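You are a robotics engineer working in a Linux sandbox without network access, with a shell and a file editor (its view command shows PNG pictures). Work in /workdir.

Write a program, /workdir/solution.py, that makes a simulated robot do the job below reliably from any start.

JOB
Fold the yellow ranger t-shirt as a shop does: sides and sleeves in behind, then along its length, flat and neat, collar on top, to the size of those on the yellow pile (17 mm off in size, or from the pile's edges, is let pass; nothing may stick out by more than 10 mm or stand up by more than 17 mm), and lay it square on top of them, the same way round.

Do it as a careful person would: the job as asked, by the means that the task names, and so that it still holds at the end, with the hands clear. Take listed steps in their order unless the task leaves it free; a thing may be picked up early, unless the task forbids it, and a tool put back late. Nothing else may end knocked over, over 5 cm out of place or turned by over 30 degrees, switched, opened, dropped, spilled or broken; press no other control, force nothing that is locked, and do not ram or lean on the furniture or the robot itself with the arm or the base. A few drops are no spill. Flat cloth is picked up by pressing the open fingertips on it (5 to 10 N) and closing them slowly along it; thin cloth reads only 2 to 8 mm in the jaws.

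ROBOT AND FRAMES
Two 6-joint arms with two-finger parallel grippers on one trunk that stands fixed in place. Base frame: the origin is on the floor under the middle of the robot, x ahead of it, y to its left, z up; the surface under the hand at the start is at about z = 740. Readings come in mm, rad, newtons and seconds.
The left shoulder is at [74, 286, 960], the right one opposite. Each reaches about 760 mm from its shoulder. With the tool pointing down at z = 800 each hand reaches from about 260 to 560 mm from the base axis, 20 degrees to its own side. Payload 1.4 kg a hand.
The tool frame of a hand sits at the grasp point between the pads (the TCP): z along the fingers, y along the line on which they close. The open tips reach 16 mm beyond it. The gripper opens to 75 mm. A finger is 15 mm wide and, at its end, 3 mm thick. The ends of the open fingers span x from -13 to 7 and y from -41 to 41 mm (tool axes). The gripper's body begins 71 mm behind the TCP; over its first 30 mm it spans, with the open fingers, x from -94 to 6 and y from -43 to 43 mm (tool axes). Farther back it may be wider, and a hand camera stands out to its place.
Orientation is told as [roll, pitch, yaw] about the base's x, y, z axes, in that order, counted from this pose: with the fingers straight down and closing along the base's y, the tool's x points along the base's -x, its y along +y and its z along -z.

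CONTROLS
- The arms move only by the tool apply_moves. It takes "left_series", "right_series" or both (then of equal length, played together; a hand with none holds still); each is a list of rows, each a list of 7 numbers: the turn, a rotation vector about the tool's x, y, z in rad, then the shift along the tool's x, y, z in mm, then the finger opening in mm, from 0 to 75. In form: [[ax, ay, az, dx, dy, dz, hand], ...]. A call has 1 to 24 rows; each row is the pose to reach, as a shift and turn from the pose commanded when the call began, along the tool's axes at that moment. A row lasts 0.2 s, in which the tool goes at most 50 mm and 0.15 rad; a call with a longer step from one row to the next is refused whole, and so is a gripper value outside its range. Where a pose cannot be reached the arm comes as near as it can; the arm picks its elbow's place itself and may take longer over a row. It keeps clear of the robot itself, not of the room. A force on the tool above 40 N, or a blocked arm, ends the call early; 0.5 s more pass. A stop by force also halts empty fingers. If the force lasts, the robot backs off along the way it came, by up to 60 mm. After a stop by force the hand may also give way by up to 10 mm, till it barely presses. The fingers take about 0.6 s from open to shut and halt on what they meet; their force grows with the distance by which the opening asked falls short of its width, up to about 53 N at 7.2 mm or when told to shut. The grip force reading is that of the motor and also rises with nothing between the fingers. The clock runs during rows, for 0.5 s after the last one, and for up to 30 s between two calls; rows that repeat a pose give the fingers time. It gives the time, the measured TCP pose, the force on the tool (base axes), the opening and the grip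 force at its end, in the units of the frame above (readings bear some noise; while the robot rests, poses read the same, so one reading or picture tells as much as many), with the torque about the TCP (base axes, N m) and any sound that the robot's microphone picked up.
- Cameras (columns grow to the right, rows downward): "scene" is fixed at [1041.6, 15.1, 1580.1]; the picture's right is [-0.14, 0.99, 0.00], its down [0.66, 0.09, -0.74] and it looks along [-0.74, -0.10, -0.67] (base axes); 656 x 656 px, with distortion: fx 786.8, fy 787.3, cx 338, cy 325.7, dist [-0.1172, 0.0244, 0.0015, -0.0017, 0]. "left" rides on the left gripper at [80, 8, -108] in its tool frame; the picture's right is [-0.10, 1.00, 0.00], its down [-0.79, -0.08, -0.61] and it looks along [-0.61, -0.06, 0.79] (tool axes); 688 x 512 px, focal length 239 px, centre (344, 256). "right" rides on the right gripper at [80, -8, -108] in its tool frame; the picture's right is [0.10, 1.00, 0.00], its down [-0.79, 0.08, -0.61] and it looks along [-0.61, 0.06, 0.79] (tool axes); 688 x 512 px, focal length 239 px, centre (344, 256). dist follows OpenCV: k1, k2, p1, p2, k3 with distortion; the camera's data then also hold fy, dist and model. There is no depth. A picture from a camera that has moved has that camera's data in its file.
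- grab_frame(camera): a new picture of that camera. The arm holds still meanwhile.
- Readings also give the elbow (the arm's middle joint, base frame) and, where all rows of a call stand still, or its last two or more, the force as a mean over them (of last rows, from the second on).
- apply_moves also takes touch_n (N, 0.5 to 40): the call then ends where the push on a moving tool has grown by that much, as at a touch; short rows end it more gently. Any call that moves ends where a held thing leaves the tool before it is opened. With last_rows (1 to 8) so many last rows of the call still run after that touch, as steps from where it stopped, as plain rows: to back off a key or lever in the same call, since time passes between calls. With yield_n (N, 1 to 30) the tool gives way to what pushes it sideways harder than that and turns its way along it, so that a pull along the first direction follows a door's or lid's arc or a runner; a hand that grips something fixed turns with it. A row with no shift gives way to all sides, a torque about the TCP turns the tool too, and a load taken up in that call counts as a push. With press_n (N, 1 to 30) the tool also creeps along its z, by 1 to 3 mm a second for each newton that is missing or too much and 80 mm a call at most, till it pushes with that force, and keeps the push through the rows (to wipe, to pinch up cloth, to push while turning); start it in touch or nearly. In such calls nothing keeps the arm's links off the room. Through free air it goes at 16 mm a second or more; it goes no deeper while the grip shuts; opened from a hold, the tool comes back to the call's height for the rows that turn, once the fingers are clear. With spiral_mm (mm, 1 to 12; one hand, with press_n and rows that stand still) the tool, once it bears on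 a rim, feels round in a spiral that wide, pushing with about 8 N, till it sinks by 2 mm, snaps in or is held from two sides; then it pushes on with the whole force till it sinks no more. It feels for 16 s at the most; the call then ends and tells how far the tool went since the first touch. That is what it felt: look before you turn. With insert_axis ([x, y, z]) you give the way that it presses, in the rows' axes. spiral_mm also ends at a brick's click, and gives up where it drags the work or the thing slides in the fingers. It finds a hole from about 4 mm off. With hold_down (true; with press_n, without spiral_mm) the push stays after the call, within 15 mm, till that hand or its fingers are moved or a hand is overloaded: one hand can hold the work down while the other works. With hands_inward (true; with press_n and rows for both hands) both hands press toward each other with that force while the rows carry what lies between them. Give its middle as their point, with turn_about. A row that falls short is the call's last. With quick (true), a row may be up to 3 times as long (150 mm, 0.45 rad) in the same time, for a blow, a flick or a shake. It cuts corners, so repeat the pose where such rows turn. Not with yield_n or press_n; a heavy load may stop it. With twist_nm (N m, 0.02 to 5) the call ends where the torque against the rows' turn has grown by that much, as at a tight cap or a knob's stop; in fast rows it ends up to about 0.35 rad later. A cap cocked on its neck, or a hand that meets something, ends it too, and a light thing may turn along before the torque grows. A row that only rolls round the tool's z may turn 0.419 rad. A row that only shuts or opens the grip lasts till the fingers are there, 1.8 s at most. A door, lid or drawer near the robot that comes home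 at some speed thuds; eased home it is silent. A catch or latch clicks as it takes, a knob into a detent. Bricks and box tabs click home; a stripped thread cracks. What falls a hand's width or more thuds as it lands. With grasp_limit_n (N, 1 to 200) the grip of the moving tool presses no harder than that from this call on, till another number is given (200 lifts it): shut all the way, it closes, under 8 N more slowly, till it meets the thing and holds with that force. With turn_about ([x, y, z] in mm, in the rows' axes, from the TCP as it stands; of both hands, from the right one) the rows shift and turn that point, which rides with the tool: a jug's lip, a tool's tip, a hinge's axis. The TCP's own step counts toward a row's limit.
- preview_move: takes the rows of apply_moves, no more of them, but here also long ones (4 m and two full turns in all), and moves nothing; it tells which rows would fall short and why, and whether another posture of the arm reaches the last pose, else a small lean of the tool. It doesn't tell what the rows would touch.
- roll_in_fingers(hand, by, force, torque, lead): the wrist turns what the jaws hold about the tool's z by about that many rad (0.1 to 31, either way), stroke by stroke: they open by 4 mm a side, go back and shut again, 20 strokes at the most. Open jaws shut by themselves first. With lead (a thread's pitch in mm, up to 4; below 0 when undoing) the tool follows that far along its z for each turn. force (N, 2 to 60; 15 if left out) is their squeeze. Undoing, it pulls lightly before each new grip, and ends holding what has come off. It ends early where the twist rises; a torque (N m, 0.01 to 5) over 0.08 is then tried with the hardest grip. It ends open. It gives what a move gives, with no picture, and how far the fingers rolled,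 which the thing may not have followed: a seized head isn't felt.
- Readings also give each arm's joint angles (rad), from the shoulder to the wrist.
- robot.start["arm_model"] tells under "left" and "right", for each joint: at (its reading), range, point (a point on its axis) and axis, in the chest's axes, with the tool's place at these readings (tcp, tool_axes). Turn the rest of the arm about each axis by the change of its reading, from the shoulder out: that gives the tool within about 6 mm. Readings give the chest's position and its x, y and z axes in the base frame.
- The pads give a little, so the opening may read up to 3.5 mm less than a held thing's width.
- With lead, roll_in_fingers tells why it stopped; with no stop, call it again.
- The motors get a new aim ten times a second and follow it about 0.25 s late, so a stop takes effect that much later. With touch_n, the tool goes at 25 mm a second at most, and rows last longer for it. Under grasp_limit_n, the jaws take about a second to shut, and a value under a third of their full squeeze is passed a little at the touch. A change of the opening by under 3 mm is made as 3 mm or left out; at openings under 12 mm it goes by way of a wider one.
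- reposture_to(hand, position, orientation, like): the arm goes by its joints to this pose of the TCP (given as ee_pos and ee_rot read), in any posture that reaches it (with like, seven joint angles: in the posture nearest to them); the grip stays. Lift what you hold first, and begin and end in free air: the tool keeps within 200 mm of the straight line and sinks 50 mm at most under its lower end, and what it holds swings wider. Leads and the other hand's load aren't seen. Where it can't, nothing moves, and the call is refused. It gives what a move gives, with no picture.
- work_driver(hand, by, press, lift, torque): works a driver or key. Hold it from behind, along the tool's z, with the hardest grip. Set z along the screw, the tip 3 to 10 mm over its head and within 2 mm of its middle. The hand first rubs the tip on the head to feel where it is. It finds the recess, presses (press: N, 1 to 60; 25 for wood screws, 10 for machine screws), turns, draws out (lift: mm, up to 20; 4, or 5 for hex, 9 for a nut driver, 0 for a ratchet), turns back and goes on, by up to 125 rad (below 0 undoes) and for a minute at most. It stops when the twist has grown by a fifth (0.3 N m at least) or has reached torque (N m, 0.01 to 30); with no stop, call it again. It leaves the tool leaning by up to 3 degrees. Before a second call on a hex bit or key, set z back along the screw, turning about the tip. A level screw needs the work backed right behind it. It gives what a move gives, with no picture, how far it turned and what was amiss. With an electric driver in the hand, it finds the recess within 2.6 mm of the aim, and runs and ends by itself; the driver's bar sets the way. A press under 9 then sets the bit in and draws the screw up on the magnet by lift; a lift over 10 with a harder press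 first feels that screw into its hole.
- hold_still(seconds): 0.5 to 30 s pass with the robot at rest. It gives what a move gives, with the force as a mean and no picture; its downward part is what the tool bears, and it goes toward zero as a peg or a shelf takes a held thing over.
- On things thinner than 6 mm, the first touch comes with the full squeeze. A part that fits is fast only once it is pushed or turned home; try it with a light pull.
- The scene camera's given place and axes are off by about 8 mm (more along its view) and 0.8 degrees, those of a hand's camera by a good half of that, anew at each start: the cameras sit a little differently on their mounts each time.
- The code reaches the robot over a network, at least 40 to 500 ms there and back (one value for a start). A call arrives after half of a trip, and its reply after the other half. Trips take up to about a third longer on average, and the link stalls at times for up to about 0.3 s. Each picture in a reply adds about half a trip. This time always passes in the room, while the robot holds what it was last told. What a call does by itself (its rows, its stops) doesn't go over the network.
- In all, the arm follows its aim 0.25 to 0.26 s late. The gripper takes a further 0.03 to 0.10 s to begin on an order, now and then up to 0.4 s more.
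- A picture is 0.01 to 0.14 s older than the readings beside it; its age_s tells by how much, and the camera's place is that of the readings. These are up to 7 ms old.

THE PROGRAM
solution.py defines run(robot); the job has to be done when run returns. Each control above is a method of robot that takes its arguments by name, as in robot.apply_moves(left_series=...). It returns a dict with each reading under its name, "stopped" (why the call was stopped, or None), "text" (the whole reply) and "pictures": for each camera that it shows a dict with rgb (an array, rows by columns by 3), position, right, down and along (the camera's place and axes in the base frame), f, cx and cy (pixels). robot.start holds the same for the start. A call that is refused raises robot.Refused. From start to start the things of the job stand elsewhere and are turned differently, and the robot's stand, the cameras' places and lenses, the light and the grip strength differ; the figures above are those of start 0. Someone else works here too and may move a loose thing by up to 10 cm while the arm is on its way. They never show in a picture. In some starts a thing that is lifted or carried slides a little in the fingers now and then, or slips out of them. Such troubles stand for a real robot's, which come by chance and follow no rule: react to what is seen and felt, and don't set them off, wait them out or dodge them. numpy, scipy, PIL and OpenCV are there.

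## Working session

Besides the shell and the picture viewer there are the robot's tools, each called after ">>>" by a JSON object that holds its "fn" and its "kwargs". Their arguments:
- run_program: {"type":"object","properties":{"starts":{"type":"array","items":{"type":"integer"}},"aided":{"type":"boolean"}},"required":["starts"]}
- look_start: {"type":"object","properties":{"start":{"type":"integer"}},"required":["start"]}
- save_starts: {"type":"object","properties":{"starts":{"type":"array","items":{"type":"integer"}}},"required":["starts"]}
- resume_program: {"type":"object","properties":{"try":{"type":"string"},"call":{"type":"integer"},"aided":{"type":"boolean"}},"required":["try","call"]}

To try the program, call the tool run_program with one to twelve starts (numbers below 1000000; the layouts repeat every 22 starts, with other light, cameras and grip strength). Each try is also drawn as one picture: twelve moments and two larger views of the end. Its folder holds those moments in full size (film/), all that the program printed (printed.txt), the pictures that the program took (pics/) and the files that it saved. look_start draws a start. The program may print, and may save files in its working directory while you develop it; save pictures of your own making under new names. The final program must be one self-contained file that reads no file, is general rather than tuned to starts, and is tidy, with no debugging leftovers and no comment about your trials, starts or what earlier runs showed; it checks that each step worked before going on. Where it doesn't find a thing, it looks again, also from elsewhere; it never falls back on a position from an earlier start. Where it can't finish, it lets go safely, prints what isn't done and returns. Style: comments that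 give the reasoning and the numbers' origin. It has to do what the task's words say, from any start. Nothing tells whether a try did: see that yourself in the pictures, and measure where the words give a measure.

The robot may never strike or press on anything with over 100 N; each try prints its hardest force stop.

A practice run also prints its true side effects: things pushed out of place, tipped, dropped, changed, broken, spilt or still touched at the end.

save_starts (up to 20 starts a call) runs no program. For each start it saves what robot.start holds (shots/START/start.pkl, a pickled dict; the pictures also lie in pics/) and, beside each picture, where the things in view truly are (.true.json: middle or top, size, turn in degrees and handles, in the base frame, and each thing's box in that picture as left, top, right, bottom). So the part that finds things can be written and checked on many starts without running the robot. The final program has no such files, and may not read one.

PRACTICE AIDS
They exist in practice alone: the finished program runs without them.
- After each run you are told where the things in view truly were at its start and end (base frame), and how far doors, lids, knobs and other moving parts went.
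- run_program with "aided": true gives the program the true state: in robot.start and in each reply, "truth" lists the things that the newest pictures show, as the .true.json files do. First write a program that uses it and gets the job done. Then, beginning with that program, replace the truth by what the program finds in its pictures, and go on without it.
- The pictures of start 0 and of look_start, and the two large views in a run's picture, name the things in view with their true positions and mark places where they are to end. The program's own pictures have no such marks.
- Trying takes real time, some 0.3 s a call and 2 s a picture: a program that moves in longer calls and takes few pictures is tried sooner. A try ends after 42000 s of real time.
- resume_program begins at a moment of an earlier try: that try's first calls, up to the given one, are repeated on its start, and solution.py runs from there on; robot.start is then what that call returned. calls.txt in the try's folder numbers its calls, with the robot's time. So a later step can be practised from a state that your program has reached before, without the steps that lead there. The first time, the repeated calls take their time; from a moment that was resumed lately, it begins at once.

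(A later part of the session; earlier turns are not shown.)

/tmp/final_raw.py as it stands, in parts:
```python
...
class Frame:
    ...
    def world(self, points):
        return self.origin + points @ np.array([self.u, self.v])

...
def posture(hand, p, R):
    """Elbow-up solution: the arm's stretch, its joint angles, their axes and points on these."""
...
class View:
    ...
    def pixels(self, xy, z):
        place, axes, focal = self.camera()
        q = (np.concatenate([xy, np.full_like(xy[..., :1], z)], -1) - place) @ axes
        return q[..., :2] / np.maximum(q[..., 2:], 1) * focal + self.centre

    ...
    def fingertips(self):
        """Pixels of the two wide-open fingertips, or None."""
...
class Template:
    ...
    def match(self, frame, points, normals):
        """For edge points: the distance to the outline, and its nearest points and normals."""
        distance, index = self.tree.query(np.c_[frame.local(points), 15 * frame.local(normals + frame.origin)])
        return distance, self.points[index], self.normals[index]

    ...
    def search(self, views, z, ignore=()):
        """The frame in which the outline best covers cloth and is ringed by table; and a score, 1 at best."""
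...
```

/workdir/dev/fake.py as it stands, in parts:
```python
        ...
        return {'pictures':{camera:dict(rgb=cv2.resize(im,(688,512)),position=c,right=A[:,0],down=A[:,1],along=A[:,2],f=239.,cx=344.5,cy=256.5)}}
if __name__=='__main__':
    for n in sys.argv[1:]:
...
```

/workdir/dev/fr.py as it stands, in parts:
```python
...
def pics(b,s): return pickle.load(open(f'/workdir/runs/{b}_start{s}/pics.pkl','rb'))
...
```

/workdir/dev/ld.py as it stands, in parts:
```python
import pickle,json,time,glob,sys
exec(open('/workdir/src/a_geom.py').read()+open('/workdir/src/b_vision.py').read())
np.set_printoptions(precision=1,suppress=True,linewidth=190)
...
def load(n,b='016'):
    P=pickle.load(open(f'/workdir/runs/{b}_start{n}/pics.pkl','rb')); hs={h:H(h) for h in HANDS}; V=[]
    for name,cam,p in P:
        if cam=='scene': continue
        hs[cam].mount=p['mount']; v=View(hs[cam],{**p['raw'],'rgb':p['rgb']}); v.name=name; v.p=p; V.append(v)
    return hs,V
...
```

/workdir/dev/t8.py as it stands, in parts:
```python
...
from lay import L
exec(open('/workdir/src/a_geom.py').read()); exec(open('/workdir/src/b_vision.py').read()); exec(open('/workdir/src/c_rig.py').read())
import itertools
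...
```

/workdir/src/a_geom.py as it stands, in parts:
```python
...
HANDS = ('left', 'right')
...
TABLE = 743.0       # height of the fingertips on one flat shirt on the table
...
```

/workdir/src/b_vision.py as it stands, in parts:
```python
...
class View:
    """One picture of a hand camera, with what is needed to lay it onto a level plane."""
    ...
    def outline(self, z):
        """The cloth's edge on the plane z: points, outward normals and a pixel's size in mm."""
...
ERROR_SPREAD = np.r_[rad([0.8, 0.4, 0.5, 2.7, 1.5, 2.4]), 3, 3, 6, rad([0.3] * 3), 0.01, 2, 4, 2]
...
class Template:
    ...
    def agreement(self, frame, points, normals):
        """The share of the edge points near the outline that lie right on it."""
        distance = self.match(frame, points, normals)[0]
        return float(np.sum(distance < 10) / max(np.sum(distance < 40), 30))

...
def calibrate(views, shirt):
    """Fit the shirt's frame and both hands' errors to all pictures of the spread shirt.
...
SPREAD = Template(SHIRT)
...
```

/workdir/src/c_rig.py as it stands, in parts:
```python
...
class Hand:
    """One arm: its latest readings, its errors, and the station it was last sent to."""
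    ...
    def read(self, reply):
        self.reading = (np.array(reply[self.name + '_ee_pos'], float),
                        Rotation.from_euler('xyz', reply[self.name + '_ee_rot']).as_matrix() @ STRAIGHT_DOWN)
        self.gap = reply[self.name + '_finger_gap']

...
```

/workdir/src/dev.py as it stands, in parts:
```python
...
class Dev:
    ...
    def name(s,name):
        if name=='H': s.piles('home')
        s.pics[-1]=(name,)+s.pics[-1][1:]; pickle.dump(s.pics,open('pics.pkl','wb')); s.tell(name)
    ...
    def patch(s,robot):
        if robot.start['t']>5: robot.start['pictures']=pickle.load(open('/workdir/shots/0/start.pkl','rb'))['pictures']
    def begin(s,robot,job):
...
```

View /workdir/dev/m.png

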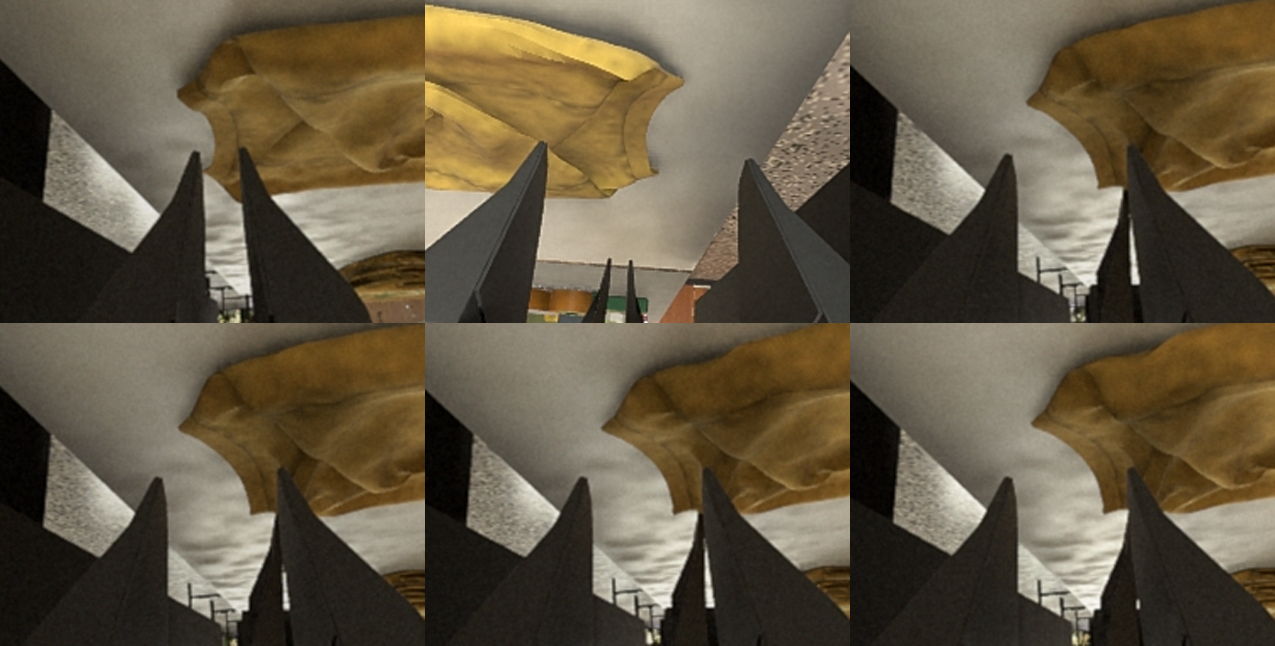

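```bash
cd /workdir && python3 - <<'EOF'
import glob,re
import numpy as np
n=0; first=[]
for b in ('041','042','043','044','046','056'):
  for d in sorted(glob.glob(f'runs/{b}_start*')):
    T=open(d+'/log.txt').read()
    if 'STATE fold_in_half' not in T: continue
    H=T[T.index('STATE fold_in_half'):]; H=H[:H.index('STATE',10)] if 'STATE' in H[10:] else H
    out={'l':[],'r':[]}; L=H.split('\n')
    for i,l in enumerate(L):
        m=re.search(r'PINCH (.)\w+ op \d+ gap (\S+)',l)
        if m:
            prev=[x for x in L[:i] if 'pinch |' in x][-2]; e=re.search(m[1]+r' \S+ e (\S+) F (\S+) g (\S+)',prev)
            out[m[1]].append((float(m[2]),e and e[1],e and e[3]))
    n+=1; s=re.search(r' side (-?1)',T)
    for h in out:
        if out[h]: first.append((h,s and s[1],out[h][0][0],int(out[h][0][1].split(',')[0])))
        if len(out[h])>1: print(b,d[-4:],'side',s and s[1],h,out[h],re.findall(r'edge '+h+r'\w+ (\S{1,5})',H))
print(n)
for h in 'lr':
  for s in ('1','-1'):
    g=np.array([(x[2],x[3]) for x in first if x[:2]==(h,s)]); print(h,s,len(g),'fail',(g[:,0]<1.4).sum(),'weak',((g[:,0]>=1.4)&(g[:,0]<2.5)).sum(),'drawn',(g[:,1]<-10).sum(), g[g[:,1]<-10,0])
EOF
echo; for b in 044 046 056; do for d in runs/${b}_start*; do awk '/STATE turn_over/{f=1} /STATE swing_round/{f=0} f&&/PINCH/{printf "%s%s ", substr($(NF-4),1,1), $NF}' $d/log.txt; echo -n "| "; done; echo; done
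```

```text
041 4932 side 1 l [(0.0, '7,-7,-1', '0.0'), (1.7, '7,-7,-3', '1.7')] ['-4.04', '-15.3']
041 4979 side 1 l [(0.0, '0,-5,-3', '0.0'), (3.8, '7,-8,-2', '4.2')] ['-0.67', '-10.7']
041 5032 side 1 l [(0.0, '3,-6,-1', '0.0'), (2.6, '9,-7,0', '3.1')] ['None', '-18.8']
042 5177 side 1 l [(0.0, '3,-7,-2', '0.0'), (1.5, '4,-6,-6', '1.5')] ['-14.7', '-23.0']
043 5346 side 1 l [(0.0, '-37,-7,-5', '0.0'), (3.0, '-12,-10,4', '3.0')] ['-0.06', '2.779']
043 5346 side 1 r [(0.0, '-35,-5,-6', '0.0'), (0.0, '-40,-6,-4', '0.0'), (0.0, '-47,-9,-8', '0.0'), (0.0, '-53,-9,-4', '0.0')] ['-4.20', '-5.03', '4.688', 'None']
043 5369 side 1 r [(0.0, '-37,-2,-3', '0.0'), (0.0, '-11,1,3', '0.0'), (3.7, '4,9,0', '3.7')] ['2.980', '9.855', '9.943']
043 5465 side -1 l [(0.0, '0,0,0', '0.0'), (0.0, '-2,-1,4', '0.0'), (0.0, '-45,4,-6', '0.0'), (0.0, '-47,3,-5', '0.0')] ['-13.5', '-3.00', '-2.11', '-2.35']
044 5625 side 1 r [(0.0, '-21,-4,-4', '0.0'), (2.8, '-13,-3,-3', '2.8')] ['1.350', '-4.98']
056 6587 side -1 l [(0.0, '3,-6,-2', '0.0'), (0.0, '-35,3,-3', '0.0'), (0.0, '4,-5,-5', '1.8'), (0.0, '-31,4,-3', '0.0'), (2.1, '3,-4,-3', '2.1')] ['423.6', '417.2', '417.5', '416.2', '418.7']
69
l 1 43 fail 5 weak 4 drawn 3 [0.  4.4 3.2]
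l -1 26 fail 2 weak 6 drawn 1 [2.2]
r 1 43 fail 3 weak 5 drawn 6 [1.6 0.  0.  0.  1.8 3.1]
r -1 26 fail 0 weak 0 drawn 0 []

r3.1 l3.9 r2.5 l2.8 | l3.6 r4.0 l2.5 r3.0 | l3.5 r3.8 l2.9 r3.0 | r4.2 l4.2 r3.4 l3.2 | l2.8 r3.8 l2.8 r2.1 | l4.8 r4.2 l3.8 r2.2 r3.5 l2.8 r2.5 | r3.8 l3.9 r2.7 l2.9 | l3.8 r4.0 l2.5 r2.8 | r3.5 l4.2 r2.4 l3.5 r3.1 l3.1 | l3.5 r3.8 l3.8 r4.1 l2.6 r2.6 | r3.5 l4.3 r3.8 l3.7 r2.9 l2.7 | r3.7 l4.2 r3.9 l4.1 r2.1 l2.2 | 
r3.1 l4.8 r3.1 l2.7 | r4.3 l3.2 r2.9 l3.2 | r3.8 l4.1 r2.2 l2.7 | l3.7 r3.1 l2.8 r2.5 | r3.8 l3.1 r2.7 l2.8 | l3.6 r3.8 l2.9 r2.9 | r3.6 l3.9 r2.2 l2.8 | r3.9 l4.2 r2.4 l4.2 | r4.4 l3.5 r3.5 l3.3 | l4.2 r3.8 l2.6 r2.2 r3.5 l1.6 r2.6 | r4.8 l3.8 r2.5 l3.0 | l3.6 r3.2 l2.9 r4.0 | 
r3.6 l3.8 r2.5 l2.9 | l3.9 r3.9 l3.3 r2.7 | r3.0 l4.0 r3.3 l2.0 | r3.4 l4.3 r2.5 l2.9 | r4.0 l3.2 r2.9 l2.5 | r3.4 l4.9 r2.6 l2.6 | r4.1 l3.9 r3.5 l3.0 | r3.8 l3.8 r4.8 l4.2 r3.2 l3.2 | r3.8 l4.6 r2.9 l2.9 | r3.6 l4.2 r2.2 l2.8 | r3.8 l4.3 r2.7 l2.4 | l3.4 r4.4 l2.6 r3.1 | 
```

```bash
cd /workdir && python3 - <<'EOF'
import pickle,cv2,numpy as np
ims=[]
for s,k in ((6072,0),(6072,8),(6072,16),(6312,0)):
    P=pickle.load(open(f'/tmp/rep_start{s}/pics.pkl','rb'))
    for n,c,p in P[k:k+8]:
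        o=cv2.resize(p['rgb'][:400,:,::-1],None,fx=0.46,fy=0.46,interpolation=cv2.INTER_AREA); cv2.putText(o,f'{s} {k} {c}',(3,12),0,0.45,(0,0,255),1); ims.append(o)
ims=ims[:8]+ims[16:]
cv2.imwrite('/workdir/dev/m.png',np.vstack([np.hstack(ims[i:i+4]) for i in range(0,len(ims),4)]))
EOF
```

```text
(no output)
```

View /workdir/dev/m.png

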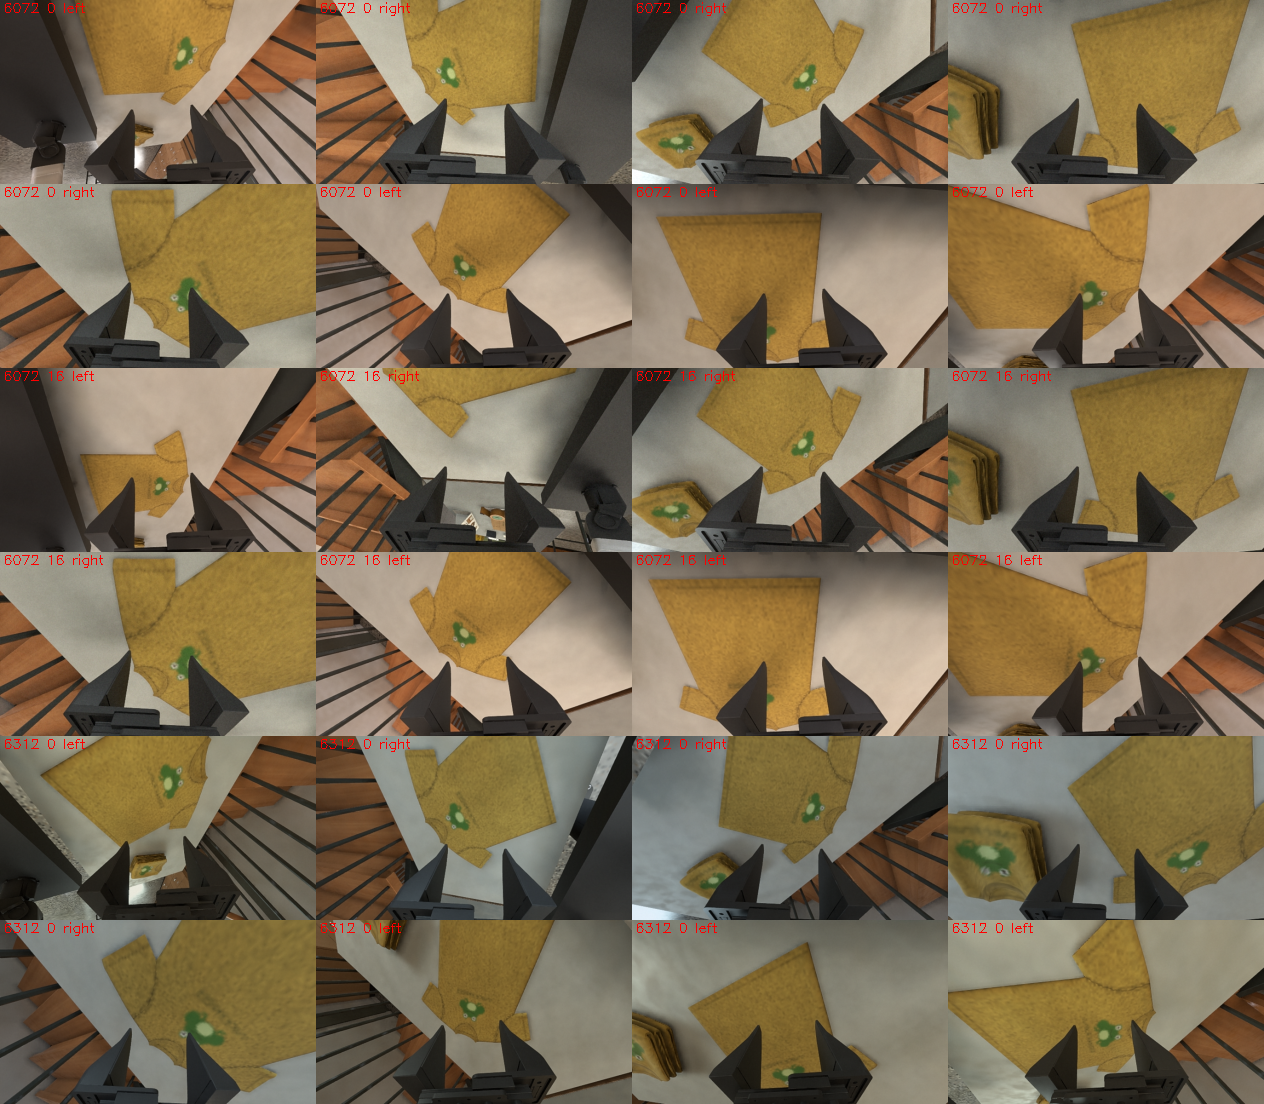

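```bash
cd /workdir && cat > dev/cal2.py <<'EOF'
import sys,pickle,numpy as np,cv2
M={}; exec(open('/workdir/src/a_geom.py').read()+open('/workdir/src/b_vision.py').read()+open('/workdir/src/c_rig.py').read(),M); globals().update(M)
np.set_printoptions(precision=1,suppress=True,linewidth=200)
def load(path,k):
    P=pickle.load(open(path+'/pics.pkl','rb'))[k:k+8]; st=pickle.load(open('/workdir/shots/0/start.pkl','rb')); hands={n:Hand(n,st) for n in HANDS}; V=[]
    for n,c,p in P: hands[c].mount=p['mount']; V.append(View(hands[c],dict(p['raw'],rgb=p['rgb'])))
    return hands,V
def rep(tag,shirt,V,hands):
    print(tag,shirt,np.array([SPREAD.agreement(shirt,*v.outline(TABLE)[:2]) for v in V]).round(2).tolist())
    for h in hands.values(): print('    ',h.name[0],h.error/ERROR_SPREAD)
if __name__=='__main__':
  for path,k in (('/tmp/rep_start6072',0),('/tmp/rep_start6072',16),('/tmp/rep_start6312',0),('/tmp/rep_start6312',8)):
    hands,V=load(path,k); s,sc=SPREAD.search(V[:2],TABLE); print(path,k,s,sc)
    s=calibrate(V[:2],s); rep('two',s,V,hands); s=calibrate(V,s); rep('all',s,V,hands); s=calibrate(V,s); rep('again',s,V,hands)
EOF
python3 dev/cal2.py
```

```text
/tmp/rep_start6072 0 (216,-68 6.0) 0.7774624824523926
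two (202,-106 6.1) [0.99, 0.99, 0.85, 0.83, 0.48, 0.84, 0.79, 0.99]
     l [ 0.3  0.1 -0.1 -1.3  0.5 -1.  -0.1 -1.3  0.5 -0.2 -0.3 -0.2  0.2  0.1 -0.1 -0.2]
     r [ 0.1  0.2  0.3  1.8 -0.7  0.2 -2.3 -0.8 -0.2 -0.3 -0.1  0.2  0.7 -0.1  0.1  0.2]
all (210,-104 6.2) [0.99, 0.99, 0.99, 0.99, 0.56, 0.99, 0.99, 1.0]
     l [ 2.4  0.4 -0.3 -1.3  0.8 -0.5  0.2 -1.3  0.6 -1.7 -1.1 -0.5 -1.1  0.4 -1.2 -0.6]
     r [-1.1  3.7 -5.   2.1 -1.   0.  -3.5 -0.6  0.1  1.9  1.1 -0.5 -1.3 -0.4  1.2 -2.1]
again (210,-104 6.2) [0.99, 0.99, 0.99, 0.99, 0.56, 0.99, 0.99, 1.0]
     l [ 2.4  0.4 -0.3 -1.3  0.8 -0.5  0.2 -1.3  0.6 -1.7 -1.1 -0.5 -1.1  0.4 -1.2 -0.6]
     r [-1.1  3.7 -5.   2.1 -1.   0.  -3.5 -0.6  0.1  1.9  1.1 -0.5 -1.3 -0.4  1.2 -2.1]
/tmp/rep_start6072 16 (199,-20 0.0) 0.5961414575576782
two (204,-104 5.2) [0.98, 0.99, 0.6, 0.52, 0.88, 0.98, 0.91, 0.99]
     l [ 0.3 -0.3 -0.4 -1.4  0.9 -0.7 -0.  -1.4  0.4 -0.3 -0.3 -0.2  0.   0.1  0.1  0. ]
     r [ 0.1  0.5  0.6  1.8 -0.6  0.4 -2.4 -0.7 -0.1 -0.4 -0.2  0.1  0.7 -0.1 -0.1 -0.3]
all (214,-103 6.2) [0.98, 0.99, 0.99, 0.93, 0.99, 0.98, 0.99, 1.0]
     l [ 2.6  1.3 -2.8 -1.1  1.1 -0.4  0.7 -1.5  0.2 -1.9 -0.4  0.1 -0.4  0.4 -0.9 -2. ]
     r [-1.2  3.2 -5.1  2.2 -1.3 -0.1 -3.6 -0.9  0.4  0.7  2.4  0.2 -0.6 -0.4  0.9 -2.9]
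again (214,-103 6.2) [0.98, 0.99, 0.99, 0.93, 0.99, 0.98, 0.99, 1.0]
     l [ 2.6  1.3 -2.8 -1.1  1.1 -0.4  0.7 -1.5  0.2 -1.9 -0.4  0.1 -0.4  0.4 -0.9 -2. ]
     r [-1.2  3.2 -5.1  2.2 -1.3 -0.1 -3.6 -0.9  0.4  0.7  2.4  0.2 -0.6 -0.4  0.9 -2.9]
/tmp/rep_start6312 0 (298,-168 24.0) 0.7002795934677124
two (287,-221 27.3) [0.99, 0.99, 0.98, 0.85, 0.49, 0.98, 0.95, 0.98]
     l [ 0.1 -0.3 -0.2 -0.3 -0.6  1.7 -0.9  1.3 -0.7 -0.3  0.4  0.3  0.2  0.1  0.3  0.1]
     r [ 0.2 -0.2  0.   2.   0.  -1.8  1.  -0.7  0.5  0.4  0.1 -0.1 -0.5 -0.1 -0.3  0.4]
all (286,-222 26.1) [0.99, 0.99, 0.99, 0.99, 0.48, 0.99, 0.99, 0.99]
     l [ 0.5 -0.2  0.1 -0.6 -0.5  2.4 -1.3  1.3 -0.7  0.5 -0.4  0.4 -0.6 -0.4 -1.  -0.9]
     r [-1.8  0.5 -1.1  2.2 -0.7 -1.9  0.8 -0.3  0.6  0.9 -0.8 -1.1 -1.9  0.4  1.  -0.6]
again (286,-222 26.1) [0.99, 0.99, 0.99, 0.99, 0.48, 0.99, 0.99, 0.99]
     l [ 0.5 -0.2  0.1 -0.6 -0.5  2.4 -1.3  1.3 -0.7  0.5 -0.4  0.4 -0.6 -0.4 -1.  -0.9]
     r [-1.8  0.5 -1.1  2.2 -0.7 -1.9  0.8 -0.3  0.6  0.9 -0.8 -1.1 -1.9  0.4  1.  -0.6]
/tmp/rep_start6312 8 (285,-197 30.0) 0.7264837026596069
two (291,-219 27.4) [0.99, 1.0, 0.67, 0.68, 0.91, 0.92, 0.99, 0.98]
     l [-0.  -0.2 -0.1 -0.4 -0.5  1.6 -0.9  1.3 -0.7 -0.3  0.4  0.3  0.1  0.   0.5 -0.1]
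     r [ 0.1 -0.   0.2  2.   0.2 -1.9  1.  -0.7  0.5  0.4 -0.  -0.2 -0.3 -0.  -0.5  0.1]
all (284,-223 25.7) [0.99, 0.99, 0.99, 0.99, 0.98, 0.99, 0.99, 0.99]
     l [-0.1 -0.  -0.5 -0.6 -0.4  2.4 -1.2  1.3 -0.6  0.3 -0.1  0.4  0.2 -0.3 -0.3 -0.7]
     r [-1.3  0.8 -0.1  2.  -0.2 -1.5  1.1 -0.8  0.3  0.4  0.7  0.  -1.9  0.3  0.3  0.6]
again (284,-223 25.7) [0.99, 0.99, 0.99, 0.99, 0.98, 0.99, 0.99, 0.99]
     l [-0.1 -0.  -0.5 -0.6 -0.4  2.4 -1.2  1.3 -0.6  0.3 -0.1  0.4  0.2 -0.3 -0.3 -0.7]
     r [-1.3  0.8 -0.1  2.  -0.2 -1.5  1.1 -0.8  0.3  0.4  0.7  0.  -1.9  0.3  0.3  0.6]
```

```bash
cd /workdir && cat > /tmp/c3.py <<'EOF'
import sys; sys.path.insert(0,'/workdir/dev')
from cal2 import *
ims=[]
for path,k in (('/tmp/rep_start6072',0),('/tmp/rep_start6072',16),('/tmp/rep_start6312',0),('/tmp/rep_start6312',8)):
    hands,V=load(path,k); s,sc=SPREAD.search(V[:2],TABLE); s=calibrate(V[:2],s); s=calibrate(V,s); v=V[4]
    im=np.clip(v.image[...,::-1],0,255).astype(np.uint8).copy()
    for p in v.pixels(s.world(SPREAD.points[::3]),TABLE): cv2.circle(im,tuple(int(x) for x in p),1,(255,0,0),-1)
    pts,nr,sz=v.outline(TABLE); d=SPREAD.match(s,pts,nr)[0]
    for p,x in zip(v.edge,d): cv2.circle(im,tuple(int(x) for x in p),1,(0,255,0) if x<10 else (0,0,255) if x<40 else (0,255,255),-1)
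    ims.append(im[:420,20:660]); print(np.degrees(posture('right',*v.tool)[1]), v.tool[0], v.fingertips())
cv2.imwrite('/workdir/dev/m.png',np.vstack([np.hstack(ims[:2]),np.hstack(ims[2:])]))
EOF
python3 /tmp/c3.py; grep -B3 -A12 "find_shirt\|look/jump" runs/056_start6312/log.txt | head -30 | cut -c1-200
```

```text
[ 22.5  54.8  43.3  73.7  -9.9 -37.3] [ 529.4 -165.2  901. ] [[280.7 214. ]
 [416.8 226. ]]
[ 22.3  54.4  44.4  73.2  -9.9 -38.1] [ 528.7 -167.3  899.3] [[280.8 214. ]
 [416.6 226. ]]
[ 21.4  56.4  42.9  58.6 -11.8 -35.5] [ 589.4 -155.8  897.8] [[282.5 235. ]
 [411.8 245. ]]
[ 21.9  52.2  50.8  52.7 -12.  -35.4] [ 586.1 -152.6  899.5] [[282.5 235. ]
 [411.7 246. ]]
  1.5 w   1 park/jump | r 300,-429,1004 e 0,1,-6 F -1,1,-3 g 74.9  
  2.8 w   2 find_shirt/jump | l 384,-50,1019 e 0,1,2 F 2,-2,1 g 74.9  
  4.7 w   6 park/jump | l 305,434,1009 e 5,4,-1 F 6,1,4 g 74.9  
  6.3 w   8 find_shirt/jump | r 401,-108,1034 e -1,1,1 F -3,-4,-4 g 74.9  
  6.3 w  10 search (298,-168 24.0) 0.7004814743995667
  8.4 w  11 find_shirt/jump | r 434,-196,1035 e 4,0,-7 F -1,-1,-2 g 74.9  
  9.8 w  14 find_shirt/jump | r 448,-300,869 e -3,2,-7 F -4,0,-1 g 74.9  
 11.3 w  16 find_shirt/jump | r 599,-156,876 e -1,9,0 F -15,-6,-4 g 74.9  
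 13.1 w  19 park/jump | r 299,-430,1005 e -1,0,-5 F 6,-2,2 g 74.9  
 14.7 w  21 find_shirt/jump | l 433,-15,1030 e -1,2,2 F -1,1,0 g 74.9  
 16.1 w  23 find_shirt/jump | l 331,-79,871 e -5,-4,-6 F -7,6,-3 g 74.9  
 17.7 w  25 find_shirt/jump | l 471,32,873 e -3,-2,-8 F 8,-7,2 g 74.9  
 17.7 w  30 shirt (285,-222 25.8) seen 1.0 agree 0.4248633879781421
 20.3 w  32 find_shirt/jump | l 353,22,1040 e 1,-4,7 F 2,-2,4 g 74.9  
 22.3 w  35 park/jump | l 304,434,1009 e 4,4,-1 F 6,2,4 g 74.9  
 24.0 w  37 find_shirt/jump | r 351,-25,1036 e 0,1,2 F -5,-6,-7 g 74.9  
 24.0 w  39 search (285,-205 30.0) 0.7245470881462097
 26.1 w  41 find_shirt/jump | r 440,-196,1037 e 6,-2,-5 F 6,0,5 g 74.9  
 27.6 w  44 find_shirt/jump | r 452,-298,868 e -4,2,-8 F -6,0,-2 g 74.9  
 29.0 w  46 find_shirt/jump | r 594,-157,874 e -5,6,0 F -11,-4,-2 g 74.9  
 30.8 w  50 park/jump | r 298,-429,1011 e -2,1,1 F 5,-1,4 g 74.9  
 32.5 w  51 find_shirt/jump | l 427,-4,1025 e -2,4,2 F -8,4,-4 g 74.9  
 33.8 w  53 find_shirt/jump | l 333,-72,877 e -4,-3,-1 F -7,6,-2 g 74.9  
 35.5 w  56 find_shirt/jump | l 473,34,872 e -5,-1,-10 F 10,-6,1 g 74.9  
 35.5 w  59 shirt (284,-222 25.8) seen 1.0 agree 0.9845722300140253
 38.4 w  61 park/jump | l 304,434,1009 e 4,4,-1 F 5,1,3 g 74.9  
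 39.7 w  62 find_pile/jump | r 448,-479,1026 e -1,0,-3 F -9,2,-6 g 74.9  
 39.7 w  64 pile search (488,-556 -6.0) 0.7445002794265747 [ 463.10920771 -547.85438972]
 39.7 w  64 pile (378,-534 -12.9) 218 x 181 [86.  5.]
 39.7 w  64 STATE turn_over
```

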